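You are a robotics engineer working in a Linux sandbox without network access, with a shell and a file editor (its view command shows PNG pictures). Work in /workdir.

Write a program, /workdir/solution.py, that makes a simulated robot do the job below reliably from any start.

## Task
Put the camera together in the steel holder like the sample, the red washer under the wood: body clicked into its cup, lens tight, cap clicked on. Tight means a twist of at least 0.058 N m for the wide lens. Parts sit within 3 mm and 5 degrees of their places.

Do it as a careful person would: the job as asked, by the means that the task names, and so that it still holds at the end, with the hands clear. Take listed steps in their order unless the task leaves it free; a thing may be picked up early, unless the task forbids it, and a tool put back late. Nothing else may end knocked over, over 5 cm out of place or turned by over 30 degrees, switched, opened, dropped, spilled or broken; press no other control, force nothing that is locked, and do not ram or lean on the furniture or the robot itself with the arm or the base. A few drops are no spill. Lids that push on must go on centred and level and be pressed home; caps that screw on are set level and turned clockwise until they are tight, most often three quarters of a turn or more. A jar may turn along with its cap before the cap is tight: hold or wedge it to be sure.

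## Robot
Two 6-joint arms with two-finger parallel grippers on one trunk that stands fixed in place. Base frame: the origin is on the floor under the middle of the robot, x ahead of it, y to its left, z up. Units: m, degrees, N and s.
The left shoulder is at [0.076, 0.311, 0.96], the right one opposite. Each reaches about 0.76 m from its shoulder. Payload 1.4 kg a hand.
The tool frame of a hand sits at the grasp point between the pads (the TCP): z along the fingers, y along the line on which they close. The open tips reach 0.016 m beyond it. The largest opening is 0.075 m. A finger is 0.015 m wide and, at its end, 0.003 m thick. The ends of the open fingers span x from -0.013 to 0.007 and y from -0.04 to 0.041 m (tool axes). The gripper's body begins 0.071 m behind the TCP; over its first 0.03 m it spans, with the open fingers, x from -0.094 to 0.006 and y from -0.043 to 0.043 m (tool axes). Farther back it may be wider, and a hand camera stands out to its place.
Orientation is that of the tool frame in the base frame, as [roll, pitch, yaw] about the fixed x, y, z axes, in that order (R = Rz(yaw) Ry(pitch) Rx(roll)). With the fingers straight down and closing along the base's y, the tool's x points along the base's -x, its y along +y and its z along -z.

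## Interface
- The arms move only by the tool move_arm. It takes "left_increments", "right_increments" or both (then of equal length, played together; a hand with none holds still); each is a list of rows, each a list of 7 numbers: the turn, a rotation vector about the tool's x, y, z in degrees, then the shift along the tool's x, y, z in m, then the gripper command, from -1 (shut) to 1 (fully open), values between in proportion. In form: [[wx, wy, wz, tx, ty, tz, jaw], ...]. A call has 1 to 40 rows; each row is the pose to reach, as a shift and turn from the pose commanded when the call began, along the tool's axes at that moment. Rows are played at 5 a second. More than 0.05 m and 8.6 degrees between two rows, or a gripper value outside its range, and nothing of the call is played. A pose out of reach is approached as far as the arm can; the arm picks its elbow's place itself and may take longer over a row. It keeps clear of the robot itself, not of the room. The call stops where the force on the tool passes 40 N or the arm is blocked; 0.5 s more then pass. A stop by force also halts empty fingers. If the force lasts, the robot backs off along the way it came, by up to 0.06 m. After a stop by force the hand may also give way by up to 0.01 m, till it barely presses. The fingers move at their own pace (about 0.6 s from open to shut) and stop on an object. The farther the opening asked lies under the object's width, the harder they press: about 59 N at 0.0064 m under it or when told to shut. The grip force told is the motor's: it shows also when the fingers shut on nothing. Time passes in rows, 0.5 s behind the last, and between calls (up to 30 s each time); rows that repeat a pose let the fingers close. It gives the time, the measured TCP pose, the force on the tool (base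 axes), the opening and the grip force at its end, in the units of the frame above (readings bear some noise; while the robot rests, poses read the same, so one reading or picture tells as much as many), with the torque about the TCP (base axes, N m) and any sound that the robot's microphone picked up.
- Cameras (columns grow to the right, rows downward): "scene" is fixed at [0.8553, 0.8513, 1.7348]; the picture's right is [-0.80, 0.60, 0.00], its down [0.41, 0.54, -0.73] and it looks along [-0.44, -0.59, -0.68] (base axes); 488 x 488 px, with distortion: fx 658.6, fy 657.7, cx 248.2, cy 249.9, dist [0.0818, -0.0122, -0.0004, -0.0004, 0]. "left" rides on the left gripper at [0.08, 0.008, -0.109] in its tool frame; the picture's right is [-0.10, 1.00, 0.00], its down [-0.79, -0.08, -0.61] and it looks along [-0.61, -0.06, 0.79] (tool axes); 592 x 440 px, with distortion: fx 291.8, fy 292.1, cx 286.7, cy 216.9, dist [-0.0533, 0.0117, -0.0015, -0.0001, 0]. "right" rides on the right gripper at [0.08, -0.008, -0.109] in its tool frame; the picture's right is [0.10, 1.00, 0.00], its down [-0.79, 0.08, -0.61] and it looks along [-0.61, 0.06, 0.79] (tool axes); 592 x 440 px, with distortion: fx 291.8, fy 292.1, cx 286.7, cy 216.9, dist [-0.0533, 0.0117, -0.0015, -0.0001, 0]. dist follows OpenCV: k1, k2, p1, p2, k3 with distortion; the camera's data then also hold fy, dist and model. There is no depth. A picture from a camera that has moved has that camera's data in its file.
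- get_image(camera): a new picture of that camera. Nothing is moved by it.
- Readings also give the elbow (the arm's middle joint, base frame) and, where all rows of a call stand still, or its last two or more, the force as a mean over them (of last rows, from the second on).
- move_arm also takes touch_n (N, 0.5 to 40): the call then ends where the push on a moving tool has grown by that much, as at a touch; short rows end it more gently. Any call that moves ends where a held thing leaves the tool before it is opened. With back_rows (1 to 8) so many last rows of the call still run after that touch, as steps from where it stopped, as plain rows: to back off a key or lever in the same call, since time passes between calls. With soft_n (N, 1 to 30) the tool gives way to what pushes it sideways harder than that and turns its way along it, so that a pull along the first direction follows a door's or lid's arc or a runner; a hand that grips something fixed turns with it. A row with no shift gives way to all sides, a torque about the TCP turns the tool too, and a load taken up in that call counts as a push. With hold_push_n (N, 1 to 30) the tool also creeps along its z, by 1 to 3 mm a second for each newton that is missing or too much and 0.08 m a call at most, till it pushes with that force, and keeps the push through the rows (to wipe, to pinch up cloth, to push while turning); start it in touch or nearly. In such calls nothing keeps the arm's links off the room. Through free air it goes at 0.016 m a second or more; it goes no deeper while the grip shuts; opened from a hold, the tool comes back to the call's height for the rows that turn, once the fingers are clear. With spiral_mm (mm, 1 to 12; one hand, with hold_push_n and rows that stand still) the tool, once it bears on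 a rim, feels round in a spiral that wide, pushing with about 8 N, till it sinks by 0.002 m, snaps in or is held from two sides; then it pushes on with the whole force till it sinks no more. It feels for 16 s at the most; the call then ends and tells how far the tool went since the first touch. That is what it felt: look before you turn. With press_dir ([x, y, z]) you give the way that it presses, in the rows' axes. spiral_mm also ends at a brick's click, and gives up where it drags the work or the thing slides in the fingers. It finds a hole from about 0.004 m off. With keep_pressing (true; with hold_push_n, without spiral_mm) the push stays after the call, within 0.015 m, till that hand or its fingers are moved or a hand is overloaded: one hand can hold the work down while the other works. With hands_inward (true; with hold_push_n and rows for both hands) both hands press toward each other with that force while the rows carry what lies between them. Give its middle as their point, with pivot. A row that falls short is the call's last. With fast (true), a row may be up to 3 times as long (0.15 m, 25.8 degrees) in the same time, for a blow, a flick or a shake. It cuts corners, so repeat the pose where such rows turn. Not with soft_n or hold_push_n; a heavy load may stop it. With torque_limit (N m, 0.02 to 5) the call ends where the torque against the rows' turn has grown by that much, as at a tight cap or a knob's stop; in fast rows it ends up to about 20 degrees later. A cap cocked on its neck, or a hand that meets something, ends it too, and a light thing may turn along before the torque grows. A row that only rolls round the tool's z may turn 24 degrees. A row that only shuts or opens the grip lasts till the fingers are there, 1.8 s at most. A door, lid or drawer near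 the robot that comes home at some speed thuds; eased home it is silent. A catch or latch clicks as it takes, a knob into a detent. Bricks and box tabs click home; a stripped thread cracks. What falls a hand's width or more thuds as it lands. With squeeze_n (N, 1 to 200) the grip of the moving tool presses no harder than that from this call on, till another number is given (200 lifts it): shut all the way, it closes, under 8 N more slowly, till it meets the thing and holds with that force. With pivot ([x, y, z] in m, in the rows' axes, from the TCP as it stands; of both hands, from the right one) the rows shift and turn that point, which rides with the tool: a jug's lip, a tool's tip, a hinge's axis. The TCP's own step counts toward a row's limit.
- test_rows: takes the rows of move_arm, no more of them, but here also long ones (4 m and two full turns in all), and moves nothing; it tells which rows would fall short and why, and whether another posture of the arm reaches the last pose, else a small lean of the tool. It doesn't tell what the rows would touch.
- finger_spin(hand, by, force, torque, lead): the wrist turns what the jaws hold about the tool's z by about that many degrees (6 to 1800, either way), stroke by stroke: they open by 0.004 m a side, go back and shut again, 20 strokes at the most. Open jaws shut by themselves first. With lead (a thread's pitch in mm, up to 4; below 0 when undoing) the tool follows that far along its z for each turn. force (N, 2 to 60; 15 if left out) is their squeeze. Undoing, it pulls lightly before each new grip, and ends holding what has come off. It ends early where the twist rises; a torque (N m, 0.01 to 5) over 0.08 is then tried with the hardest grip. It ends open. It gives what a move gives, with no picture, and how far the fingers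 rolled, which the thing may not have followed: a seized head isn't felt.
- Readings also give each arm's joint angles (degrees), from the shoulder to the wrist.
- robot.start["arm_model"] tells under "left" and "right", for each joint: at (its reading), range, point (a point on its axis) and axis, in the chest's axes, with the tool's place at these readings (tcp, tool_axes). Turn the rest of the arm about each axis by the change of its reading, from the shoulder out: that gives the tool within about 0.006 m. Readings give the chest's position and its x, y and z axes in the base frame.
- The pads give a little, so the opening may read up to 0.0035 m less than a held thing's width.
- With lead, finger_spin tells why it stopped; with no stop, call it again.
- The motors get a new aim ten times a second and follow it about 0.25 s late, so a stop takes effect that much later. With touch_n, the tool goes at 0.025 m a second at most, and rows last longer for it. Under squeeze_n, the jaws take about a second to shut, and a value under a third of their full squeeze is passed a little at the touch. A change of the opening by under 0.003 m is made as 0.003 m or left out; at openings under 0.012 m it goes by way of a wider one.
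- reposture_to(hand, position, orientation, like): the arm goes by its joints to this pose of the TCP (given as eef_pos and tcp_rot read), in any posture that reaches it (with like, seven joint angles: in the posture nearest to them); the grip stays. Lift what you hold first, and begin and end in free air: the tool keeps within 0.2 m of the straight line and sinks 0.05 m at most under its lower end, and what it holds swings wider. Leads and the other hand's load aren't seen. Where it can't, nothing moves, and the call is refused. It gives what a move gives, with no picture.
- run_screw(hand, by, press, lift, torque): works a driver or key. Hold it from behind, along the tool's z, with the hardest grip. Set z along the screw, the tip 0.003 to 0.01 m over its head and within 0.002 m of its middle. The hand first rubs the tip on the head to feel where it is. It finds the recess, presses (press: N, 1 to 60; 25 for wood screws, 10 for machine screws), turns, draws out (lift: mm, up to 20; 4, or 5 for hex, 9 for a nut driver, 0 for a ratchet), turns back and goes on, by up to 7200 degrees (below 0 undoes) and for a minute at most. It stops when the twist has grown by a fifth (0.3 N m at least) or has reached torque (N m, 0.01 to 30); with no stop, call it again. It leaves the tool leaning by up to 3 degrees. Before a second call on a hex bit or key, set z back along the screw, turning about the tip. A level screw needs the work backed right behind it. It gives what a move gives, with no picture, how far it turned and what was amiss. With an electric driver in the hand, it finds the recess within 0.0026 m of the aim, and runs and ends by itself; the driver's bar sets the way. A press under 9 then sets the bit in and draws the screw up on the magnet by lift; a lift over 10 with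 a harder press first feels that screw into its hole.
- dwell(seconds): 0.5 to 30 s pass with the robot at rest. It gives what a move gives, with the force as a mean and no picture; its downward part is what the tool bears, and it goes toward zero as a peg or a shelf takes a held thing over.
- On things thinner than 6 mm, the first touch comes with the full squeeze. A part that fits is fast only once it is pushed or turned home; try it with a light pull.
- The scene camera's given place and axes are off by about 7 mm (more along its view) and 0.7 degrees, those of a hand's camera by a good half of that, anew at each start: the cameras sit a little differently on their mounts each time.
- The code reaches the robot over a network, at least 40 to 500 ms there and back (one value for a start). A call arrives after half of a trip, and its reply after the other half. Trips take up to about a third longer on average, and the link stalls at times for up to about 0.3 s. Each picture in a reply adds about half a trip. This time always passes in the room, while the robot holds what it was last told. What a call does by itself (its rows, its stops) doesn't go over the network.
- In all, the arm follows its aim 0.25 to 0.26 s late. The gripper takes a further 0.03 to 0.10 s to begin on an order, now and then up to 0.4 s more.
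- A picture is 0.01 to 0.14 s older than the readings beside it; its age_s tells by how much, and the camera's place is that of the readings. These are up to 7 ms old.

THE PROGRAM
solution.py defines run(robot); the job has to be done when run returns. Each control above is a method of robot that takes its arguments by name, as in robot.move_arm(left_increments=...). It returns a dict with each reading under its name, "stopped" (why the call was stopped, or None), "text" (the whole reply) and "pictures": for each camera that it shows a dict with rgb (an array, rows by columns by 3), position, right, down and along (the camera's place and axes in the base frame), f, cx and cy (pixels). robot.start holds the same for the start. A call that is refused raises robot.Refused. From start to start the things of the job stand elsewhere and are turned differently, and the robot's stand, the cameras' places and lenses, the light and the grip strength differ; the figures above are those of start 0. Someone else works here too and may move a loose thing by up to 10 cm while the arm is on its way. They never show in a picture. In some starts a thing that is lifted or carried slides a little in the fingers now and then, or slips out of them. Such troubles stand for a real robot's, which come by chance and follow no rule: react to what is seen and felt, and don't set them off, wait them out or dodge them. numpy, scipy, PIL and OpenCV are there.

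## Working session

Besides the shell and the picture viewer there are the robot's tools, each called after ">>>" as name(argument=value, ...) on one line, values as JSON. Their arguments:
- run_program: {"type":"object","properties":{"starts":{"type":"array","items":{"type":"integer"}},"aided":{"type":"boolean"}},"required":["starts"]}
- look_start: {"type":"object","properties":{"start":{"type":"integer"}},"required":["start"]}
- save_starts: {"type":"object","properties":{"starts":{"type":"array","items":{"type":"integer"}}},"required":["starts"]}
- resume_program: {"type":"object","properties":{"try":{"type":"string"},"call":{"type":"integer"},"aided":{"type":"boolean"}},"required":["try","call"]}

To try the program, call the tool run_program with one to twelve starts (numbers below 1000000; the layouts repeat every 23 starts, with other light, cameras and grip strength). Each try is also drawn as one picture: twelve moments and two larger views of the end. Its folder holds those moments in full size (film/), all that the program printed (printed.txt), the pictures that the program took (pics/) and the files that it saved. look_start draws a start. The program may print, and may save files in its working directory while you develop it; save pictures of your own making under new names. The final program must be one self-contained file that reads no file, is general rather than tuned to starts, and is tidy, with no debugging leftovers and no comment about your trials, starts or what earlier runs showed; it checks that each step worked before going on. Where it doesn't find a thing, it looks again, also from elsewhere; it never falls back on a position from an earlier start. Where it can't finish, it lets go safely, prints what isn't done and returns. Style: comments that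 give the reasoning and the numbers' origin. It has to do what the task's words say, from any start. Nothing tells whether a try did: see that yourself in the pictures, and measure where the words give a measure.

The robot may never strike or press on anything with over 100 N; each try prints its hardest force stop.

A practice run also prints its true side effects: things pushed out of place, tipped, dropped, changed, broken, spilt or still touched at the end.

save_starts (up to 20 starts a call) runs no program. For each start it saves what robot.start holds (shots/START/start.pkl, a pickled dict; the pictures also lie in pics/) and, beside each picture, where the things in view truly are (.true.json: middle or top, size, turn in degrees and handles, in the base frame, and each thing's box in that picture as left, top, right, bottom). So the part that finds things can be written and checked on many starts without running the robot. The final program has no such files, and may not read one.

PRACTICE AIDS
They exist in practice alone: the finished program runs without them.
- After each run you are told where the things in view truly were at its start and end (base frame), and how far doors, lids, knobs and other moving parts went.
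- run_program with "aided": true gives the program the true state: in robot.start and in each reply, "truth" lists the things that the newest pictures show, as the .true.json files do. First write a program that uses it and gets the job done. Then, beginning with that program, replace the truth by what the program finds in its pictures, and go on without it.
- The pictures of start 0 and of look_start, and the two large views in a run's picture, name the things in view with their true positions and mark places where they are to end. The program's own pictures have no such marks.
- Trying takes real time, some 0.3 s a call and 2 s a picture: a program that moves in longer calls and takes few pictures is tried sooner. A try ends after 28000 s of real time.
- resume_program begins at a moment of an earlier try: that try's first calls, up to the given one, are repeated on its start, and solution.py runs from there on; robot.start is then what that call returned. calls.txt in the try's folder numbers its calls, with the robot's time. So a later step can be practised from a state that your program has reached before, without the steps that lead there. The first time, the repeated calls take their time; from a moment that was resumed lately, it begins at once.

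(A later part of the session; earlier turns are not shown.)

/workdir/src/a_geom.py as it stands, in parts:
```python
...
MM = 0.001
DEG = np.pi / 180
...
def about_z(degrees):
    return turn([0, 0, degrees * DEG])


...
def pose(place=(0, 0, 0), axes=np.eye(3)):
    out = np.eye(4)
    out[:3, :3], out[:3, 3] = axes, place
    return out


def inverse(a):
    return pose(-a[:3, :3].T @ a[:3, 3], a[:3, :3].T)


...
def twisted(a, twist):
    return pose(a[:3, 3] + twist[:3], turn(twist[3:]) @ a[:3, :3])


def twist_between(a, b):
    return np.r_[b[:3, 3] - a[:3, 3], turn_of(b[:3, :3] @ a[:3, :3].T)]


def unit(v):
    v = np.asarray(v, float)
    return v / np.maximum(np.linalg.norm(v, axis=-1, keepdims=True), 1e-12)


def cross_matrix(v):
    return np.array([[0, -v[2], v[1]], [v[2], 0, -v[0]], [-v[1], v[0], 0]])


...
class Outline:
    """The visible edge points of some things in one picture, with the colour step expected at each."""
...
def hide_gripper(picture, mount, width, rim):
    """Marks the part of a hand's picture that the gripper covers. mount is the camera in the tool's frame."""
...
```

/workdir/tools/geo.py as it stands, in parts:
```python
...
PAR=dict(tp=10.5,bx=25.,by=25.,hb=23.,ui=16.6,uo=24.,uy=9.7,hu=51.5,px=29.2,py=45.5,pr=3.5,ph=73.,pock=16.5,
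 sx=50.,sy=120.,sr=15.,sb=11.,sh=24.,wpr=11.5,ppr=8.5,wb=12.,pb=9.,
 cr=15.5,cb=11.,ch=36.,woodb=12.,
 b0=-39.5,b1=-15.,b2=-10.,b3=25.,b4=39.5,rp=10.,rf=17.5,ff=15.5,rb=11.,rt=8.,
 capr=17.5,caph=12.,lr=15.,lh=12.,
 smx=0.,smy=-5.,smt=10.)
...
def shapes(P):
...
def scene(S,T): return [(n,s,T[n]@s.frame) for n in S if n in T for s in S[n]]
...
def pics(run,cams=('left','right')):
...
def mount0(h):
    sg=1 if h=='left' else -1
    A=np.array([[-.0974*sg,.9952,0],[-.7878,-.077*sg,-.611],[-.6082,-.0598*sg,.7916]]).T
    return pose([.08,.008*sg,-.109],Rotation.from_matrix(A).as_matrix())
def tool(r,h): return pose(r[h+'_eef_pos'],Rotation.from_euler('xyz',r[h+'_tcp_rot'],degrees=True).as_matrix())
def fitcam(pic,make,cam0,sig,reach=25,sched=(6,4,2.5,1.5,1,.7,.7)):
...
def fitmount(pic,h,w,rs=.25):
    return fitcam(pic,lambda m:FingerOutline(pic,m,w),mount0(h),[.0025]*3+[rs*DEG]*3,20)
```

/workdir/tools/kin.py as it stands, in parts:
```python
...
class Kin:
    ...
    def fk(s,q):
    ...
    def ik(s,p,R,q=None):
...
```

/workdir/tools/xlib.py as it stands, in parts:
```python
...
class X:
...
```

```bash
cd /workdir; cat > tools/an3.py <<'EOF'
from geo import *
from kin import Kin
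S=shapes(PAR); D={}
for k in (5,1,2,3,4,6):
  run=f'runs/009_start{k}'; V=pics(run); T={}
  for v in V[::-1]: T={**T,**v['T']}; v['T']=dict(T) if 0 else {**T}
  for v in V:
    B=v['T']['red washer'][:3,3]+[.055,-.205,0]
    v['T']['camera holder']=pose([B[0]+.06,B[1],.795],about_z(-90)); v['T']['white kit board']=pose([B[0],B[1],.766],about_z(-90))
  for h in ('left','right'):
    W=[v for v in V if v['cam']==h]; K=Kin(W[0]['st'],h)
    M=[fitmount(v['pic'],h,v['read'][h+'_width']) for v in W]
    m0=M[0][1]; m=twisted(m0,np.median([twist_between(m0,a[1]) for a in M],0))
    print(k,h,twist_between(mount0(h),m)*[1e3,1e3,1e3,57,57,57]); out=[]
    for v in W:
        pic=v['pic']; hide_gripper(pic,m,v['read'][h+'_width'],3)
        Tr=tool(v['read'],h); c0=Tr@m
        try: sc,cam,o,tw,rms=fitcam(pic,lambda c:Outline(pic,c,scene(S,v['T']),set(S)),c0,[.012]*3+[3*DEG]*3,45,sched=(10,8,8,6,6,4,3,2,1.5,1,.7,.7))
        except Exception as e: print('fail'); continue
        Tt=cam@inverse(m); q=np.array(v['read'][h+'_joint angles'])[[0,1,3,4,5,6]]
        qr,_=K.ik(Tr[:3,3],Tr[:3,:3],q); qt,_=K.ik(Tt[:3,3],Tt[:3,:3],q)
        ok=tw.sum()/len(tw)>.5 and len(tw)>300
        if ok: out.append(dict(q=qr,qt=qt,Tr=Tr,Tt=Tt,cam=cam,i=v['i']))
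        if k in(5,2) and ok: print(v['i'],f'{len(tw)} {tw.mean():.2f}',qr.round(0),qt-qr,twist_between(Tr,Tt)*[1e3,1e3,1e3,57.3,57.3,57.3])
    d=np.array([o['qt']-o['q'] for o in out]); print('  ',len(out),np.median(d,0),d.std(0))
    D[k,h]=dict(m=m,out=out,K=K)
pickle.dump(D,open('view/D.pkl','wb'))
EOF
time python3 tools/an3.py
```

```text
5 left [-0.22 -0.51 -3.42  0.28  0.16 -0.31]
3 1102 0.66 [ 39.  32.  87.  29. 113.  25.] [-1.96  2.92 -3.85  5.   -1.21 -3.11] [ 4.7  15.87 -9.81  3.49  3.93 -1.14]
5 721 0.73 [ 26.  61.  33.  70. 124.  57.] [ -1.1   12.81 -19.42  15.89  -0.69  -2.48] [-17.68  18.67 -29.79   4.39   9.76  -1.05]
7 1144 0.67 [22. 23. 94. 36. 81. 18.] [-1.24  4.   -4.79  6.09 -0.76 -2.13] [-0.23  9.49 -9.49  1.99  4.55 -0.99]
9 1087 0.67 [16. 44. 63. 55. 88.  6.] [-0.76  5.21 -8.51  7.95 -0.74 -1.73] [-1.15  6.2  -4.78  1.    4.47 -1.11]
11 1009 0.64 [25. 49. 54. 57. 88. -2.] [-1.3   5.57 -9.41  8.54 -0.72 -2.02] [ 0.41 11.91 -5.72  1.81  4.25 -0.84]
13 1077 0.66 [ 14.  31.  88.  37.  77. -15.] [-0.87  4.08 -5.54  6.23 -0.95 -1.62] [-0.49  5.63 -7.77  0.73  4.36 -0.95]
15 1062 0.67 [10. 52. 41. 77. 71. -8.] [ -0.52   8.96 -13.54  11.67  -0.59  -1.47] [ -9.52   5.43 -12.46   0.73   6.57  -0.92]
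17 892 0.64 [ 19.  53.  38.  77.  72. -38.] [ -1.18   8.72 -15.62  11.81  -0.83  -1.8 ] [-3.03 10.09 -4.77  0.83  4.3  -0.65]
19 1132 0.66 [24. 57. 40. 71. 96.  7.] [ -1.32   7.28 -13.09  10.22  -0.7   -2.14] [-2.21 12.98 -3.9   1.56  4.37 -0.9 ]
21 1020 0.69 [19. 45. 54. 69. 96.  7.] [-0.92  5.79 -9.37  8.18 -0.67 -2.01] [-1.45  7.89 -3.96  1.22  4.64 -1.16]
23 791 0.61 [ 13.  29.  80.  51.  80. -63.] [-0.7   4.43 -5.93  6.38 -1.23 -1.6 ] [-0.85  2.79 -8.66  0.32  4.63 -1.17]
25 974 0.59 [24. 52. 44. 71. 92. 66.] [ -1.34   7.04 -12.26  10.12  -0.21  -2.15] [-1.75 13.81 -6.45  2.13  4.51 -0.81]
27 927 0.68 [ 19.  35.  79.  46.  88. -21.] [-1.    4.17 -5.9   6.34 -1.03 -1.84] [-0.32  6.82 -7.03  1.06  4.42 -1.08]
29 1171 0.66 [ 33.  20. 109.  18.  97.  33.] [-2.05  3.33 -3.53  4.88 -1.16 -2.76] [  3.45  14.49 -12.92   3.01   4.02  -0.89]
   14 [-1.14  5.39 -8.94  8.06 -0.75 -2.01] [0.42 2.62 4.66 3.01 0.27 0.44]
5 right [ 1.72 -3.8  -5.89 -0.    0.36 -0.09]
34 801 0.59 [ 5. 44. 59. 62. 70. 54.] [-0.47  1.01 -1.23  1.33  0.25  1.53] [ 1.07 -3.88 -2.78 -0.01  1.64 -1.92]
36 1007 0.66 [ 16.  58.  41.  68.  52. -77.] [-0.35  2.45 -4.52  3.9   0.19  1.37] [-1.81 -4.32 -2.08 -0.71  2.56 -1.46]
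38 988 0.62 [ 12.  45.  66.  55.  54. -53.] [-0.02  1.64 -2.51  2.59  0.05  1.44] [-2.06 -0.17 -2.16 -0.33  2.55 -1.17]
40 1016 0.62 [18. 55. 45. 61. 77. 53.] [-0.47  1.9  -3.19  2.66  0.49  1.49] [ 2.22 -4.63 -2.93 -0.51  1.64 -2.  ]
42 1110 0.64 [  8.  42.  73.  35.  71. -16.] [-0.07  1.44 -2.05  2.08 -0.04  1.71] [-0.97  0.52 -3.63  0.55  2.11 -1.47]
44 1048 0.66 [28. 27. 95. 24. 97. 13.] [-0.43  0.87 -0.73  1.07  0.14  1.23] [ 0.39 -3.27 -4.45  0.    1.19 -1.52]
46 1085 0.64 [ 45.  42.  68.  49. 114.   5.] [-0.48  0.59 -0.19  0.52  0.41  0.96] [ 1.53 -4.88 -4.06 -0.42  0.32 -1.44]
48 961 0.59 [ 23.  44.  60.  57. 104.  55.] [-0.22  1.42 -2.33  2.23  0.35  1.43] [ 0.92 -2.23 -1.63 -0.29  0.93 -1.64]
50 1194 0.61 [10. 48. 60. 45. 66. -5.] [-0.07  1.16 -1.73  1.75  0.12  1.81] [-1.12  0.1  -2.45  0.28  2.01 -1.61]
52 985 0.71 [ 14.  58.  34.  67.  66. -77.] [-0.35  3.59 -6.6   4.83 -0.16  1.47] [-2.38 -3.37 -4.03  0.02  2.5  -1.55]
54 1257 0.65 [34. 40. 73. 43. 99. 27.] [-0.49  0.92 -0.79  1.06  0.39  1.14] [ 1.4  -4.71 -4.48 -0.47  0.89 -1.69]
56 1113 0.62 [ 18.  40.  70.  40.  82. -25.] [-0.15  1.12 -1.43  1.64  0.05  1.56] [-1.56 -0.97 -4.05  0.21  1.69 -1.53]
58 913 0.61 [ 17.  39.  74.  43.  77. -73.] [-0.1   1.34 -1.97  2.38 -0.06  1.43] [-2.6  -1.27 -4.14 -0.03  2.16 -1.36]
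60 1258 0.58 [  9.  44.  66.  52.  65. -17.] [-0.1   1.27 -1.91  1.83  0.01  1.65] [-0.75  0.08 -1.48  0.14  1.94 -1.53]
   14 [-0.28  1.3  -1.94  1.95  0.13  1.46] [0.17 0.74 1.6  1.1  0.19 0.22]
1 left [ 0.67 -2.65 -2.87 -0.3   0.28  0.09]
   14 [-0.63  1.04 -0.71  1.54 -0.56 -0.33] [0.24 0.62 1.25 0.72 0.24 0.32]
1 right [-3.77 -0.2  -0.3  -0.17  0.56  0.24]
   14 [ 1.24  2.   -2.73  2.5   4.07  1.27] [0.31 0.57 1.12 0.72 0.16 0.39]
2 left [-0.62 -1.22 -4.12 -0.11  0.17  0.05]
3 1175 0.72 [ 41.  16. 106.  29. 108.  18.] [-1.42  1.07 -0.7   1.12 -1.93 -2.38] [ 1.9   6.61 -5.75  0.92  2.09 -1.49]
5 1193 0.70 [ 39.  26.  89.  42. 108.  27.] [-0.95  1.11 -0.83  1.2  -1.54 -2.24] [ 0.55  5.17 -5.57  0.89  2.04 -1.62]
7 709 0.74 [ 31.  19. 109.  13. 119.  23.] [-1.06  1.49 -1.39  1.49 -2.05 -2.16] [ 2.08  3.62 -7.38  0.98  2.44 -1.7 ]
9 1005 0.70 [ 41.  23.  99.  33. 115.  -0.] [-1.34  1.09 -0.66  0.92 -1.87 -2.33] [ 2.55  6.3  -6.33  0.88  2.28 -1.37]
11 1135 0.71 [ 16.  -2. 132.  13.  72.  -9.] [-0.82  1.69 -1.14  1.24 -1.71 -1.68] [ 0.64  1.2  -4.34 -0.08  1.32 -1.48]
13 935 0.68 [ 18.  18.  92.  50.  73. -79.] [-0.91  1.32 -1.53  2.19 -1.7  -1.54] [-0.44  2.17 -2.92 -0.62  1.79 -1.02]
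15 993 0.70 [ 13.  15. 111.  22.  83. -17.] [-0.68  1.46 -1.33  1.58 -1.83 -1.7 ] [ 0.08  0.86 -4.74 -0.31  1.59 -1.72]
17 923 0.68 [ 8. 19. 92. 47. 80. 16.] [-0.5   1.41 -1.58  1.73 -1.32 -1.45] [-0.25  0.88 -2.03 -0.55  1.39 -1.3 ]
19 1026 0.70 [ 26.  17. 111.  19.  87. -23.] [-1.21  1.39 -1.14  1.54 -2.02 -1.78] [ 1.12  4.3  -5.87  0.04  1.82 -1.37]
21 981 0.71 [  8.  10. 121.  16.  68. -41.] [-0.64  1.46 -1.3   1.62 -1.76 -1.42] [ 0.14  0.11 -3.9  -0.6   1.31 -1.41]
23 1017 0.71 [  8.  20.  90.  51.  68. -33.] [-0.57  1.38 -1.58  1.76 -1.65 -1.41] [ 0.35  0.1  -1.41 -1.03  1.15 -1.17]
25 663 0.72 [ 32.  20.  94.  34. 113. -43.] [-1.17  1.38 -1.16  1.46 -2.19 -2.02] [ 2.89  3.75 -7.76  0.5   2.55 -1.57]
27 939 0.69 [ 20.  18.  97.  44.  74. -61.] [-0.65  1.37 -1.38  1.93 -1.63 -1.53] [-0.68  0.72 -3.69 -0.47  1.73 -1.28]
29 800 0.70 [  4.  25.  81.  44.  78. -37.] [-0.39  1.43 -1.82  2.02 -1.73 -1.27] [-0.09 -1.12 -3.22 -0.81  1.4  -1.54]
   14 [-0.87  1.39 -1.32  1.56 -1.74 -1.69] [0.31 0.17 0.33 0.35 0.22 0.36]
2 right [ 1.93  1.15 -1.64  0.18  0.21 -0.17]
34 1140 0.59 [ 30.  39.  72.  56.  83. -10.] [-0.31  1.78 -2.57  3.27  1.21 -0.93] [ 0.18 -7.55 -2.26 -2.37  1.38  0.36]
36 1211 0.61 [ 24.  29.  81.  58.  84. -10.] [ 0.03  1.7  -1.99  2.62  1.03 -0.71] [-1.27 -4.17 -2.96 -1.96  1.6   0.52]
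38 1127 0.67 [ 38.  12. 104.  44. 100.  62.] [-0.91  1.41 -1.07  2.16  1.22 -1.72] [  2.12 -11.46  -5.85  -3.07   1.19   0.29]
40 931 0.66 [ 37.  40.  63.  63.  88. -67.] [-0.23  2.71 -4.27  4.78  0.74 -1.23] [-0.22 -5.78 -2.61 -2.69  1.95  0.82]
42 1240 0.63 [ 33.  21. 100.  39.  92.  19.] [-0.35  1.61 -1.61  2.57  1.05 -1.28] [-0.07 -7.64 -4.69 -2.61  1.46  0.52]
44 1063 0.66 [ 36.  13. 116.  17.  81. -35.] [-0.87  1.51 -1.34  2.92  0.48 -1.42] [ 0.97 -9.82 -7.51 -2.62  1.65  0.05]
46 776 0.57 [-1. 19. 98. 51. 69. 50.] [ 0.22  2.38 -2.5   2.78  0.84 -0.58] [-0.15 -0.96 -5.49 -0.89  2.47  0.58]
48 1048 0.65 [ 13.  31.  89.  52.  51. -84.] [-0.22  2.4  -3.61  4.72  0.75 -1.09] [-1.22 -4.15 -2.87 -1.48  2.56  0.55]
50 1095 0.67 [ 25.  34.  83.  33.  67. -66.] [-0.33  2.37 -3.51  4.62  0.34 -1.17] [-0.43 -4.94 -7.36 -1.98  2.41  0.46]
52 1006 0.62 [  7.  23. 100.  47.  54. -61.] [ 0.21  2.15 -2.63  3.46  0.56 -0.77] [-1.89 -0.64 -3.51 -0.97  2.43  0.74]
54 1003 0.63 [23. 23. 83. 69. 89. 36.] [-0.38  1.97 -2.26  2.64  1.31 -0.96] [ 0.96 -6.98 -2.21 -2.17  1.64  0.47]
56 1025 0.56 [ 7. 36. 75. 61. 66. 43.] [ 0.3   2.75 -4.21  4.21  1.29 -0.51] [ 0.01 -1.19 -3.26 -1.63  2.37  0.61]
58 1034 0.58 [15. 27. 93. 42. 76. 51.] [-0.17  2.04 -2.52  3.21  1.26 -0.81] [-0.34 -5.28 -5.93 -2.04  2.09  0.23]
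60 1031 0.62 [-2. 32. 78. 64. 67. 21.] [ 0.46  2.44 -3.34  3.21  0.94 -0.17] [ 0.27  0.6  -2.63 -0.86  2.28  0.53]
   14 [-0.23  2.09 -2.54  3.21  0.98 -0.95] [0.39 0.42 0.97 0.84 0.31 0.39]
3 left [ 2.67 -2.15 -0.69 -0.02  0.13  0.19]
   14 [-0.07 -0.01  0.5  -0.57  0.42  1.67] [0.16 0.19 0.24 0.36 0.28 0.31]
3 right [ 1.6   3.96 -2.06 -0.09  0.51  0.06]
   14 [ 0.89 -3.89  5.29 -5.75  0.69  0.02] [0.56 0.51 1.02 0.8  0.43 0.39]
4 left [-0.38 -3.12  0.74 -0.09  0.24  0.09]
   14 [ 0.18  0.13  0.42  0.14  1.06 -0.2 ] [0.16 1.3  2.77 1.41 0.26 0.15]
4 right [ 6.07 -1.76 -5.01  0.01  0.03  0.02]
   14 [ 0.47  1.77 -2.92  2.21  1.25 -1.58] [0.21 3.04 6.36 3.23 0.28 0.16]
6 left [ 5.42 -1.31  0.77  0.1   0.28 -0.17]
   14 [ 0.07 -1.14  2.18 -2.06  0.19  1.57] [0.12 0.39 0.83 0.46 0.19 0.18]
6 right [ 3.77 -1.3   1.93  0.19  0.37  0.03]
   14 [-0.96  1.28 -1.87  2.05 -1.18  3.25] [0.18 0.69 1.5  1.03 0.26 0.22]
real	1m29.089s
user	1m29.773s
sys	0m0.882s
```

```bash
cd /workdir; cat > tools/an4.py <<'EOF'
from geo import *
from kin import Kin
D=pickle.load(open('view/D.pkl','rb'))
def feats(K,o):
    q=o['q']; p,R,J,P=K.fk(q); F={}
    F['off']=J*DEG
    F['tool']=np.vstack([R,np.zeros((3,3))])*MM
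    F['toolr']=np.vstack([np.zeros((3,3)),R])*DEG
    F['base']=np.vstack([np.eye(3),np.zeros((3,3))])*MM
    F['baser']=np.vstack([-cross_matrix(p-K.P[0]),np.eye(3)])[:,:2]*DEG
    F['scale']=J*DEG*((q-[20,30,85,40,90,0])/57.3)
    F['sc1']=F['scale'][:,:1]
    ms=[(0.5*(P[1]+P[2]),1.,1),(0.5*(P[2]+P[3]),.9,2),(P[4],.5,3),(0.5*(P[4]+p),.8,5)]
    tau=np.array([sum(np.cross(c-P[j],[0,0,-9.81*m])@J[3:,j] for c,m,k in ms if k>=j) for j in range(6)])
    F['grav']=(J*DEG*tau)[:,1:4]
    F['len']=np.vstack([np.c_[unit(P[2]-P[1]),unit(P[3]-P[2])],np.zeros((3,2))])*MM
    return F
W=np.array([1e3]*3+[57.3*5]*3)
for names in (['off'],['off','tool'],['toolr','tool'],['off','toolr'],['off','toolr','tool'],['off','tool','base'],['off','toolr','base'],['off','toolr','baser'],['off','tool','grav'],['off','toolr','grav'],['off','toolr','scale'],['off','tool','scale'],['off','toolr','tool','scale'],['off','toolr','tool','scale','grav','len','base','baser']):
    s=[];X=[]
    for key,d in D.items():
        out=[o for o in d['out'] if not(key==(5,'left') and o['i'] in (5,15))]
        A=np.vstack([np.hstack([feats(d['K'],o)[n] for n in names])*W[:,None] for o in out]); b=np.concatenate([twist_between(o['Tr'],o['Tt'])*W for o in out])
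        w=np.ones(len(b))
        for it in range(4):
            x=np.linalg.solve((A.T*w)@A+np.eye(A.shape[1])/100,(A.T*w)@b); r=b-A@x; w=1/(1+(r/2.5)**2)
        s.append(1.48*np.median(np.abs(r))); X.append(x)
    print(names,np.array(s),np.mean(s).round(2))
    if names in (['off','toolr','tool','scale'],['off','toolr','tool']): print(np.array(X).round(1))
EOF
python3 tools/an4.py
```

```text
['off'] [1.8  1.27 1.09 1.36 1.08 1.59 1.09 1.63 1.   1.91 0.99 1.42] 1.35
['off', 'tool'] [1.53 1.13 0.92 1.24 0.93 1.54 0.77 1.59 1.04 1.57 0.88 1.23] 1.2
['toolr', 'tool'] [4.78 2.05 2.35 4.1  1.93 3.73 1.4  4.23 1.18 2.43 0.93 2.97] 2.67
['off', 'toolr'] [1.39 1.   0.86 1.17 0.79 1.38 0.9  1.66 0.8  1.64 0.66 0.86] 1.09
['off', 'toolr', 'tool'] [1.19 0.91 0.77 1.04 0.7  1.26 0.79 1.6  0.78 1.3  0.65 0.77] 0.98
[[-1.1  2.8 -3.1  5.3 -0.9 -1.6  0.1 -0.3  0.3 -7.8  1.6 -1. ]
 [-0.3  0.8 -1.3  2.   0.3  1.  -0.2 -0.3  0.4 -1.9  0.8  1.6]
 [-0.6  0.9 -0.3  1.5 -0.4 -0.7 -0.  -0.3 -0.3 -2.4  1.3  0.2]
 [ 0.9  1.3 -2.6  3.2  3.9  1.   0.1 -0.2 -0.2 -1.   1.6  4.8]
 [-0.9  0.9 -1.3  2.3 -1.6 -1.   0.1 -0.2  0.7 -0.5  0.4  3.5]
 [-0.2  1.8 -2.7  4.   1.1 -0.5 -0.2 -0.4 -0.6 -1.3  0.2  2.3]
 [-0.1 -0.2  0.3  0.5  0.4  1.2 -0.  -0.6 -0.5 -1.2 -0.9  1.9]
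 [ 0.9 -3.3  5.3 -6.1  0.5 -0.1  0.1 -0.3  0.  -1.3 -0.1 -4.8]
 [ 0.2  0.7 -1.2  1.9  1.4 -0.2 -0.2 -0.6 -0.2 -2.6  0.5  3. ]
 [ 0.3  1.4 -2.   2.1  1.2 -0.5 -0.  -0.3 -1.2 -2.5  0.9  0.3]
 [-0.  -0.7  1.1 -0.9  0.   0.9 -0.1 -0.5 -0.6 -0.6 -0.4  0.9]
 [-0.9  1.  -1.2  2.  -1.1  2.1 -0.1 -0.4  1.2 -2.4  1.2  0.4]]
['off', 'tool', 'base'] [0.78 0.89 0.93 1.05 0.68 1.02 0.76 1.1  0.82 1.57 0.7  1.01] 0.94
['off', 'toolr', 'base'] [0.71 0.68 0.79 0.9  0.6  0.63 0.84 0.65 0.74 1.48 0.52 0.67] 0.77
['off', 'toolr', 'baser'] [1.31 0.86 0.8  1.03 0.9  1.25 0.63 1.01 0.65 1.59 0.56 0.86] 0.95
['off', 'tool', 'grav'] [0.98 0.98 0.77 1.14 0.78 1.26 0.84 1.3  1.02 1.52 0.71 1.11] 1.04
['off', 'toolr', 'grav'] [1.3  0.97 0.89 1.13 0.78 1.22 0.88 1.36 0.8  1.65 0.61 1.02] 1.05
['off', 'toolr', 'scale'] [1.26 0.99 0.68 1.03 0.76 1.14 0.85 1.35 0.69 1.23 0.49 1.  ] 0.96
['off', 'tool', 'scale'] [0.99 1.02 0.79 1.17 0.77 1.25 0.83 1.4  0.75 1.33 0.67 1.11] 1.01
['off', 'toolr', 'tool', 'scale'] [0.95 0.93 0.64 1.11 0.67 1.17 0.79 1.42 0.55 1.26 0.52 0.97] 0.91
[[-1.   4.6 -4.4  4.8 -0.9 -1.4 -0.1 -0.3  0.4 -3.8  1.4 -8.2 -2.8 -0.   1.9  1.9 -0.  -0.3]
 [-0.2  1.2 -1.3  1.8  0.4  1.  -0.2 -0.4  0.5 -2.   0.7 -1.2 -0.6  0.4  0.8  0.3 -0.  -0. ]
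 [-0.3  1.  -0.6  1.7 -0.6 -0.7 -0.1 -0.4 -0.2 -2.2  1.2  0.3 -0.9  1.   1.1  0.9 -0.9 -0.1]
 [ 0.9  1.4 -2.8  3.4  3.9  0.9  0.1 -0.3  0.  -0.9  1.1  4.4 -0.3  0.8  0.9 -0.3 -0.1  0.1]
 [-0.8  1.3 -1.8  2.5 -1.6 -1.   0.1 -0.4  0.7 -0.3  0.4  2.5 -0.9  0.3  0.5  0.  -0.6 -0.3]
 [-0.1  2.1 -2.6  3.6  1.3 -0.4 -0.3 -0.4 -0.5 -1.4  0.2 -0.2 -0.9 -0.5  0.5 -0.2  0.5  0.1]
 [ 0.   0.2 -0.1  0.6  0.7  1.1  0.2 -0.5 -0.7 -0.8 -0.6  2.2 -0.2  1.7  0.6  0.2  0.1 -0.1]
 [ 0.8 -3.7  5.3 -5.5  0.6 -0.1  0.2 -0.1 -0.1 -0.1  0.  -1.   1.4 -0.3 -1.7 -1.   0.4 -0.1]
 [ 0.8  1.  -1.3  1.8  1.4 -0.4 -0.2 -0.5 -0.3 -1.6  0.8  0.9 -2.2  0.5  0.5  0.4 -0.5 -0.2]
 [ 0.3  1.2 -2.   2.3  1.2 -0.5 -0.  -0.4 -1.3 -1.9  1.   1.3 -0.5  2.2  1.9  1.2 -0.2  0.1]
 [ 0.  -0.8  1.1 -0.8  0.1  0.9 -0.1 -0.6 -0.6 -1.1 -0.5  1.2 -0.3 -0.4 -0.7 -0.7 -0.6 -0. ]
 [-0.9  1.3 -1.2  1.9 -1.1  2.1 -0.  -0.5  1.2 -2.6  1.1 -2.  -0.8  0.9  1.3  0.7 -0.3  0.1]]
['off', 'toolr', 'tool', 'scale', 'grav', 'len', 'base', 'baser'] [0.56 0.54 0.45 0.52 0.38 0.6  0.41 0.41 0.58 0.83 0.3  0.55] 0.51
```

```bash
cd /workdir; cat > tools/an5.py <<'EOF'
exec(open('tools/an4.py').read().split('for names in')[0])
import scipy.linalg as sl
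def go(names,shared,show=False,sig={}):
    As=[];Bs=[];bs=[]
    for key,d in D.items():
        out=[o for o in d['out'] if not(key==(5,'left') and o['i'] in (5,15))]
        Fs=[feats(d['K'],o) for o in out]
        As.append(np.vstack([np.hstack([F[n] for n in names])*W[:,None] for F in Fs]))
        Bs.append(np.vstack([np.hstack([F[n] for n in shared])*W[:,None] for F in Fs]))
        bs.append(np.concatenate([twist_between(o['Tr'],o['Tt'])*W for o in out]))
    A=np.hstack([sl.block_diag(*As),np.vstack(Bs)]); b=np.concatenate(bs); w=np.ones(len(b))
    ps=np.concatenate([np.full(Fs[0][n].shape[1],sig.get(n,10.)) for n in names*len(D)+shared])
    for it in range(5):
        x=np.linalg.solve((A.T*w)@A+np.diag(1/ps**2),(A.T*w)@b); r=b-A@x; w=1/(1+(r/2.5)**2)
    n=As[0].shape[1]
    print(names,shared,(1.48*np.median(np.abs(r.reshape(-1,6)),0)).round(2),(1.48*np.median(np.abs(r))).round(2),x[n*len(D):])
    if show: X=x[:n*len(D)].reshape(-1,n); print(X.round(1)); print(X.mean(0)); print(X.std(0))
go(['off','base'],['toolr','tool'])
go(['off','base'],['toolr','tool','grav'],1)
go(['off','base','grav'],['toolr','tool','grav'])
go(['off','base','toolr'],['toolr','tool','grav'])
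go(['off','base','baser'],['toolr','tool','grav'])
go(['off','base','scale'],['toolr','tool','grav'])
go(['off','base','len'],['toolr','tool','grav'])
go(['off','base','tool'],['toolr','tool','grav'])
go(['off','base','toolr','baser'],['toolr','tool','grav'],1)
EOF
python3 tools/an5.py
```

```text
['off', 'base'] ['toolr', 'tool'] [0.66 1.26 0.73 0.75 0.65 0.71] 0.76 [-0.09 -0.37  0.12 -1.58  0.69  0.18]
['off', 'base'] ['toolr', 'tool', 'grav'] [0.64 1.17 0.74 0.74 0.62 0.72] 0.74 [-0.05 -0.36  0.1  -1.51  0.63  0.24  0.07 -0.07  0.52]
[[ -0.2  -1.6  -0.4   6.3  -0.6  -0.9  19.8   1.  -12.7]
 [ -0.   -1.6   0.8   1.6   0.3   1.6   7.6  -0.1  -6.5]
 [ -0.   -0.9   0.5   1.7  -0.2   0.3   6.8   0.8  -5.2]
 [  0.6  -1.    0.4   2.    4.    0.5   7.6   6.3  -3. ]
 [ -0.4  -1.    0.4   2.   -1.6  -1.2   8.2   0.1  -5. ]
 [  0.5  -1.6   1.3   2.6   1.2  -0.5  13.8  -0.2  -4.1]
 [ -0.   -1.2   1.1  -0.2   0.5   1.9   2.3  -1.   -2.3]
 [ -0.4  -1.5   1.1  -3.9   0.4  -1.4 -15.3   3.9  -0.6]
 [  0.1  -0.7  -1.3   2.4   1.3  -0.1   1.8  -2.8  -9.9]
 [  0.2  -0.2  -0.8   1.8   1.2  -2.    3.2   2.9  -2.6]
 [ -0.1  -1.6   0.9  -0.7   0.1   1.4  -1.4  -1.5  -4.9]
 [ -0.6  -1.6   1.3   1.2  -0.9   3.4   7.7  -0.7  -4.2]]
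[-0.04 -1.22  0.46  1.41  0.46  0.24  5.18  0.73 -5.08]
[0.34 0.44 0.82 2.28 1.35 1.53 8.17 2.41 3.21]
['off', 'base', 'grav'] ['toolr', 'tool', 'grav'] [0.57 1.16 0.65 0.69 0.65 0.72] 0.71 [-0.05 -0.36  0.15 -1.47  0.61  0.28  0.06 -0.25  0.73]
['off', 'base', 'toolr'] ['toolr', 'tool', 'grav'] [0.64 1.14 0.71 0.66 0.54 0.75] 0.71 [-0.06 -0.35  0.09 -1.5   0.61  0.27  0.07 -0.11  0.54]
['off', 'base', 'baser'] ['toolr', 'tool', 'grav'] [0.63 1.11 0.45 0.49 0.58 0.69] 0.62 [-0.03 -0.33  0.06 -1.57  0.44  0.13  0.06 -0.1   0.46]
['off', 'base', 'scale'] ['toolr', 'tool', 'grav'] [0.6  1.12 0.66 0.6  0.57 0.65] 0.66 [-0.06 -0.38  0.08 -1.41  0.58 -0.05 -0.08  0.05  0.43]
['off', 'base', 'len'] ['toolr', 'tool', 'grav'] [0.61 1.12 0.7  0.75 0.62 0.71] 0.72 [-0.05 -0.36  0.09 -1.53  0.55 -0.55  0.08 -0.2   0.63]
['off', 'base', 'tool'] ['toolr', 'tool', 'grav'] [0.62 1.11 0.65 0.73 0.61 0.73] 0.73 [-0.06 -0.36  0.07 -1.61  0.65  0.42  0.07 -0.12  0.51]
['off', 'base', 'toolr', 'baser'] ['toolr', 'tool', 'grav'] [0.59 1.11 0.46 0.46 0.52 0.63] 0.59 [-0.03 -0.33  0.05 -1.56  0.47  0.13  0.06 -0.11  0.45]
[[ -0.   -0.8  -0.3   6.3  -0.7  -0.7  20.6   2.6 -12.1  -0.1  -0.1   0.1  -0.1  -0.5]
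 [ -0.   -0.6   1.    1.4   0.2   1.7   7.2  -0.2  -5.7  -0.2   0.1   0.    0.   -0.8]
 [ -0.1  -0.4   0.6   1.7  -1.   -0.1   7.1   2.3  -4.6  -0.   -0.   -0.6   0.5  -0.6]
 [  0.8  -0.7   0.7   1.8   3.7   0.9   7.9   4.5  -3.3   0.1   0.1  -0.2  -0.2  -0.3]
 [ -0.4  -1.1   0.7   1.9  -1.9   0.1   9.    1.8  -4.8   0.    0.1   1.1   0.5  -0.1]
 [  0.6  -0.6   1.5   2.5   1.1  -0.4  14.1  -1.2  -3.5  -0.   -0.    0.2   0.1  -0.8]
 [ -0.1  -0.4   1.1   0.2  -0.1   2.5   3.3  -0.4  -4.3   0.1  -0.    0.2   0.3  -1.2]
 [ -0.2  -0.7   1.3  -4.1  -0.   -1.5 -14.6   1.7  -0.1   0.   -0.    0.4  -0.2  -0.8]
 [  0.1  -2.4  -1.4   3.1   0.5  -0.4   3.6  -1.  -10.4  -0.1  -0.4  -0.6   1.8   0.9]
 [  0.2   0.9  -1.    2.    1.7  -0.6   2.5   3.2  -3.    0.1   0.1  -1.4   0.7  -0.6]
 [ -0.2  -0.9   0.9  -0.8  -0.3   2.   -1.4   0.1  -3.8   0.   -0.    0.5   0.4  -0.5]
 [ -0.4  -0.8   1.4   1.1  -1.2   3.6   8.   -2.7  -3.3   0.1  -0.    0.2  -0.1  -0.5]]
[ 0.02 -0.71  0.55  1.42  0.15  0.59  5.62  0.89 -4.91 -0.   -0.03  0.    0.3  -0.47]
[0.35 0.69 0.91 2.34 1.43 1.47 8.17 2.02 3.16 0.08 0.14 0.61 0.55 0.49]
```

```bash
cd /workdir
python3 - <<'EOF'
import sys; sys.path.insert(0,'tools')
from geo import *
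from kin import Kin
st,log=pickle.load(open('runs/009_start6/log.pkl','rb'))
print(st['arm_model']['left']); print({k:v for k,v in log[1][2].items() if k not in('truth','pictures','text')}); print(log[1][2]['text'])
print({k:v for k,v in log[2][2]['pictures']['left'].items() if k!='rgb'})
for k in (5,6):
  st,log=pickle.load(open(f'runs/009_start{k}/log.pkl','rb'))
  for h in ('left','right'):
    K=Kin(st,h); prev=None
    for name,kw,out,cmd in log:
        if name!='move_arm' or h+'_increments' not in kw: continue
        q=np.array(out[h+'_joint angles'])[K.u]; T=tool(out,h); q,_=K.ik(T[:3,3],T[:3,:3],q); qc,_=K.ik(*cmd[h],q)
        if prev is not None: print(q.round(0),''.join('+' if a>3 else '-' if a<-3 else '0' for a in qc-prev),qc-q,out.get(h+'_mean force'))
        prev=qc
    print()
EOF
```

```text
{'at': [-35.33, 4.96, 0.0, 99.52, 75.04, 90.46, -34.96], 'range': [[-148.0, 173.0], [-88.0, 118.0], [0.0, 0.0], [2.0, 175.0], [-88.0, 88.0], [2.0, 178.0], [-118.0, 118.0]], 'point': [[0.06, 0.3, -0.0409], [0.0763, 0.3115, 0.0], [0.0763, 0.3115, 0.0], [0.095, 0.3248, 0.263], [0.3007, 0.4706, 0.2598], [0.3334, 0.4938, 0.1862], [0.3013, 0.4714, 0.1505]], 'axis': [[0.0, 0.0, -1.0], [-0.5783, 0.8158, 0.0], [0.0, 0.0, 0.0], [-0.5783, 0.8158, 0.0], [-0.5783, 0.8158, 0.0], [0.8158, 0.5783, 0.0084], [-0.0022, -0.0114, 0.9999]], 'slides': [False, False, False, False, False, False, False], 'tcp': [0.2576, 0.4726, 0.0194], 'tool_axes': [[-1.0, -0.0066, -0.0023], [-0.0066, 0.9999, 0.0114], [0.0022, 0.0114, -0.9999]]}
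{'stopped': None, 'time_s': 5.3, 'left_eef_pos': [0.4742, 0.0271, 0.8946], 'left_tcp_rot': [174.3, 37.7, 170.2], 'left_wrist_force': [-2.4, 3.3, 0.6], 'left_mean force': [-2.89, 2.81, -0.23], 'left_wrist_torque': [0.01, 0.07, -0.06], 'left_width': 0.0752, 'left_gripper_force': 0.1, 'left_joint angles': [38.8, 32.4, 0.0, 86.8, 29.1, 112.4, 24.5], 'left_elbow': [0.186, 0.199, 1.1829], 'right_eef_pos': [0.2989, -0.148, 1.0114], 'right_tcp_rot': [179.4, 0.0, -179.9], 'right_wrist_force': [-0.5, -0.5, -0.4], 'right_mean force': [0.25, -0.01, -0.07], 'right_wrist_torque': [0.01, -0.01, 0.04], 'right_width': 0.0752, 'right_gripper_force': 0.0, 'right_joint angles': [28.0, 10.8, 0.0, 85.6, 83.3, 89.5, 27.9], 'right_elbow': [0.1211, -0.267, 1.2191], "left joints allow a turn about the tool's z of": [90.0, -90.0], 'chest position': [-0.0, 0.0001, 0.9601], 'chest axes': [[1.0, 0.0, 0.0], [0.0, 1.0, 0.0], [0.0, 0.0, 1.0]]}
time_s: 5.3
left_eef_pos: [0.4742, 0.0271, 0.8946]
left_tcp_rot: [174.3, 37.7, 170.2]
left_wrist_force: [-2.4, 3.3, 0.6]
left_mean force: [-2.89, 2.81, -0.23]
left_wrist_torque: [0.01, 0.07, -0.06]
left_width: 0.0752
left_gripper_force: 0.1
left_joint angles: [38.8, 32.4, 0.0, 86.8, 29.1, 112.4, 24.5]
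left_elbow: [0.186, 0.199, 1.1829]
right_eef_pos: [0.2989, -0.148, 1.0114]
right_tcp_rot: [179.4, 0.0, -179.9]
right_wrist_force: [-0.5, -0.5, -0.4]
right_mean force: [0.25, -0.01, -0.07]
right_wrist_torque: [0.01, -0.01, 0.04]
right_width: 0.0752
right_gripper_force: 0.0
right_joint angles: [28.0, 10.8, 0.0, 85.6, 83.3, 89.5, 27.9]
right_elbow: [0.1211, -0.267, 1.2191]
left joints allow a turn about the tool's z of: [90.0, -90.0]
chest position: [-0.0, 0.0001, 0.9601]
chest axes: [[1.0, 0.0, 0.0], [0.0, 1.0, 0.0], [0.0, 0.0, 1.0]]
{'position': array([0.34, 0.05, 0.93]), 'right': array([0.18, 0.97, 0.14]), 'down': array([ 0.23, -0.18,  0.96]), 'along': array([ 0.96, -0.15, -0.25]), 'f': 291.8, 'cx': 286.7, 'cy': 216.9, 'fy': 292.1, 'dist': array([-0.05,  0.01, -0.  , -0.  ,  0.  ]), 'model': 'radial', 'age_s': 0.038}
[ 39.  32.  87.  29. 113.  25.] ++--++ [ 0.07  0.55 -0.81 -0.1   0.03  0.2 ] [-4.65, 4.18, -0.55]
[ 26.  61.  33.  70. 124.  57.] -+-+++ [-0.17  0.76 -0.39 -0.13  0.41  0.2 ] [-9.11, 5.37, -2.01]
[22. 23. 94. 36. 81. 18.] --+--- [-0.22 -1.13  1.08 -0.26 -0.34 -0.36] [5.51, -2.79, 0.96]
[16. 44. 63. 55. 88.  6.] -+-++- [-0.21  0.75 -0.77  0.65  0.26 -0.27] [-7.43, 2.13, -1.81]
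[25. 49. 54. 57. 88. -2.] ++-00- [ 0.15  0.76 -0.54  0.33  0.04 -0.65] [-6.57, 3.01, -1.23]
[ 14.  31.  88.  37.  77. -15.] --+--- [-0.16 -0.53  0.18 -0.34 -0.83 -0.49] [4.81, -1.32, 0.6]
[10. 52. 41. 77. 71. -8.] -+-+-+ [-0.31  1.92 -2.59  1.36 -0.76  0.12] [-10.71, 1.41, -2.97]
[ 19.  53.  38.  77.  72. -38.] +0000- [ 0.22 -0.07  0.92 -0.73  0.13 -0.62] [-2.08, 0.74, -0.01]
[24. 57. 40. 71. 96.  7.] ++0-++ [ 0.2   0.02  0.77 -0.55  0.15  0.34] [-7.84, 4.06, -1.49]
[19. 45. 54. 69. 96.  7.] --+000 [-0.13 -0.62  1.26 -1.17 -0.45 -0.14] [6.8, -3.01, 2.56]
[ 13.  29.  80.  51.  80. -63.] --+--- [-0.33 -0.89  0.34 -0.37 -0.6  -0.33] [6.0, -1.55, 1.08]
[24. 52. 44. 71. 92. 66.] ++-+++ [ 0.28  1.37 -1.59  0.98  0.22  0.29] [-6.2, 3.25, -1.57]
[ 19.  35.  79.  46.  88. -21.] --+--- [-0.34 -0.95  0.31 -0.22 -0.66 -0.32] [5.34, -2.21, 0.63]
[ 33.  20. 109.  18.  97.  33.] +-+-++ [ 0.22 -1.08  0.72 -0.74  0.18  0.05] [4.24, -2.43, -0.18]
[ 35.  12. 111.  22.  99.  35.] 0-0+00 [ 0.27 -0.75  0.42  0.29  0.23  0.11] None
[-37.   3. 102.  75.  91.  -7.] ---+-- [-0.17 -0.34 -0.67  0.16 -0.5  -0.27] None

[ 5. 44. 59. 62. 70. 54.] ++-+-+ [ 0.11  1.21 -1.36  1.06 -0.82  0.47] [-7.16, -0.82, -1.93]
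[ 16.  58.  41.  68.  52. -77.] ++-+-- [ 0.19  1.03 -0.72  0.35 -0.61 -0.72] [-7.36, -1.81, -0.96]
[ 12.  45.  66.  55.  54. -53.] --+-0+ [-0.32 -1.05  0.17 -0.13  0.34  0.21] [6.91, 0.97, 0.13]
[18. 55. 45. 61. 77. 53.] ++-+++ [ 0.24  0.74 -0.42  0.16  0.52  0.51] [-7.29, -2.74, -1.2]
[  8.  42.  73.  35.  71. -16.] --+--- [-0.36 -1.41  1.11 -1.13 -0.71 -0.48] [6.66, 1.01, 0.01]
[28. 27. 95. 24. 97. 13.] +-+-++ [-0.   -0.91 -0.02  0.03  0.72  0.32] [4.84, 2.64, -0.17]
[ 45.  42.  68.  49. 114.   5.] ++-++- [ 0.04  1.23 -1.3   1.15  0.65 -0.36] [-3.23, -3.59, -0.01]
[ 23.  44.  60.  57. 104.  55.] -0-+-+ [-0.16  0.88 -0.76  0.61 -0.35  0.47] [-5.17, -2.23, -1.21]
[10. 48. 60. 45. 66. -5.] -+0--- [-0.24  0.64  0.1  -0.14 -0.52 -0.36] [-0.09, 0.08, 0.93]
[ 14.  58.  34.  67.  66. -77.] ++-+0- [ 0.19  0.73 -0.65  0.61  0.41 -0.47] [0.23, -0.25, 0.48]
[34. 40. 73. 43. 99. 27.] +-+-++ [ 0.11 -0.89  0.04 -0.19  0.46  0.5 ] [4.41, 2.73, 0.1]
[ 18.  40.  70.  40.  82. -25.] -000-- [-0.07 -0.61 -0.65  0.02 -0.35 -0.21] [-2.18, -0.54, -1.94]
[ 17.  39.  74.  43.  77. -73.] 00++-- [-0.29 -1.06  0.4   0.21 -0.35 -0.29] [1.88, 1.49, -0.56]
[  9.  44.  66.  52.  65. -17.] -+-+-+ [-0.32  0.86 -0.64  0.51 -0.8   0.37] [-4.78, -0.34, -0.61]
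[  9.  37.  73.  53.  65. -17.] 0-+000 [ 0.01 -0.92  0.6   0.26 -0.57  0.32] None
[-36.   4. 101.  75.  90.  -7.] --++++ [-0.54 -0.61  0.28  0.3   0.2  -0.04] None

[ 39.  33.  87.  29. 112.  25.] ++--++ [-0.06  0.54 -0.27 -0.57  0.58  0.54] [-2.89, 2.81, -0.23]
[ 26.  60.  35.  69. 124.  57.] -+-+++ [-0.05  1.64 -2.01  1.32  0.58  0.44] [-5.38, 3.47, -0.77]
[22. 22. 95. 36. 81. 19.] --+--- [-0.17 -0.83  0.33 -0.27 -0.39 -0.67] [4.02, -2.28, 0.68]
[16. 44. 63. 55. 87.  7.] -+-++- [-0.11  1.07 -1.08  0.59  0.77 -0.29] [-5.53, 0.98, -1.45]
[25. 49. 55. 56. 88. -2.] ++-00- [ 0.04  1.19 -1.24  0.78  0.48 -0.56] [-7.51, 3.07, -1.69]
[ 14.  31.  88.  37.  77. -15.] --+--- [-0.14 -0.61  0.39 -0.24 -0.49 -0.58] [4.12, -1.23, 0.47]
[10. 53. 37. 79. 70. -8.] -+-+-+ [-0.19  0.35  0.59 -0.58 -0.57  0.77] [-3.23, 0.3, -0.54]
[ 19.  53.  39.  76.  72. -38.] +0000- [ 0.11  0.28  0.09 -0.3   0.47 -0.31] [2.32, -0.43, 1.01]
[24. 56. 41. 71. 96.  7.] ++0-++ [ 0.15  0.87 -0.43  0.05  0.53  0.4 ] [-4.33, 2.67, -0.62]
[19. 44. 55. 68. 96.  7.] --+000 [-0.12 -0.29 -0.44  0.3  -0.3  -0.33] [6.64, -2.58, 1.7]
[ 13.  29.  80.  51.  80. -62.] --+--- [-0.21 -0.57 -0.08  0.06 -0.46 -0.54] [3.55, -1.23, 0.31]
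[24. 52. 43. 72. 92. 66.] ++-+++ [ 0.14  0.82 -0.36  0.1   0.5   0.47] [-5.1, 2.86, -1.33]
[ 19.  35.  79.  46.  87. -21.] --+--- [-0.27 -0.91  0.26 -0.41 -0.43 -0.34] [5.66, -2.26, 0.74]
[ 33.  19. 109.  18.  97.  33.] +-+-++ [ 0.06 -0.86  0.65 -0.75  0.43  0.53] [4.03, -2.24, 0.01]
[ 35.  12. 111.  22.  98.  35.] 0-0+00 [ 0.19 -0.71  0.61  0.31  0.58  0.52] None
[-37.   3. 103.  75.  90.  -7.] ---+-- [-0.12 -0.43 -0.87  0.66 -0.48 -0.32] None

[ 4. 45. 58. 63. 70. 54.] ++-+-+ [ 0.26  0.65 -0.08  0.19 -0.45  0.42] [-6.43, -0.44, -1.71]
[ 16.  58.  41.  68.  52. -78.] ++-+-- [ 0.22  0.84 -0.26  0.17 -0.46 -0.21] [-5.54, -1.31, -0.6]
[ 12.  45.  66.  56.  54. -54.] --+-0+ [-0.33 -1.27  0.75 -0.8   0.47  0.63] [6.76, 1.05, 0.35]
[18. 55. 45. 60. 77. 53.] ++-+++ [ 0.28  0.76 -0.18  0.24  0.41  0.28] [-7.3, -2.67, -1.04]
[  8.  42.  74.  34.  71. -16.] --+--- [-0.31 -0.98  0.04 -0.07 -0.4  -0.4 ] [6.31, 1.17, -0.06]
[28. 27. 94. 25. 97. 13.] +-+-++ [ 0.25 -0.94  0.43 -0.49  0.74  0.44] [3.64, 1.87, 0.23]
[ 45.  42.  66.  50. 115.   5.] ++-++- [ 0.04  0.59 -0.12  0.04  0.46 -0.47] [-2.81, -3.71, -0.85]
[ 23.  44.  59.  58. 104.  55.] -0-+-+ [-0.25  0.57  0.07 -0.08 -0.28  0.14] [-6.79, -3.21, -1.73]
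[10. 47. 61. 45. 66. -5.] -+0--- [-0.24  1.45 -0.65  0.2  -0.49 -0.37] [-2.62, 0.01, 1.01]
[ 14.  58.  34.  67.  66. -77.] ++-+0- [ 0.18  0.94 -0.78  0.76  0.19 -0.41] [-7.14, -1.61, -1.5]
[33. 40. 72. 43. 99. 27.] +-+-++ [ 0.24 -1.14  0.6  -0.56  0.34  0.44] [5.43, 3.54, 0.44]
[ 18.  40.  70.  40.  83. -25.] -000-- [-0.2  -0.44 -0.36 -0.12 -0.59 -0.37] [-1.53, -0.16, -1.19]
[ 17.  39.  74.  43.  77. -73.] 00++-- [-0.4  -1.03  0.28  0.41 -0.38 -0.31] [3.35, 1.91, -0.7]
[  9.  44.  66.  52.  64. -17.] -+-+-+ [-0.29  0.92 -0.67  0.48 -0.63  0.52] [-5.76, -0.12, -0.96]
[  9.  37.  73.  53.  64. -17.] 0-+000 [-0.01 -0.76  0.4   0.31 -0.48  0.52] None
[-37.   4. 101.  75.  89.  -8.] --++++ [-0.29 -0.6   0.27  0.37  0.51  0.62] None
```

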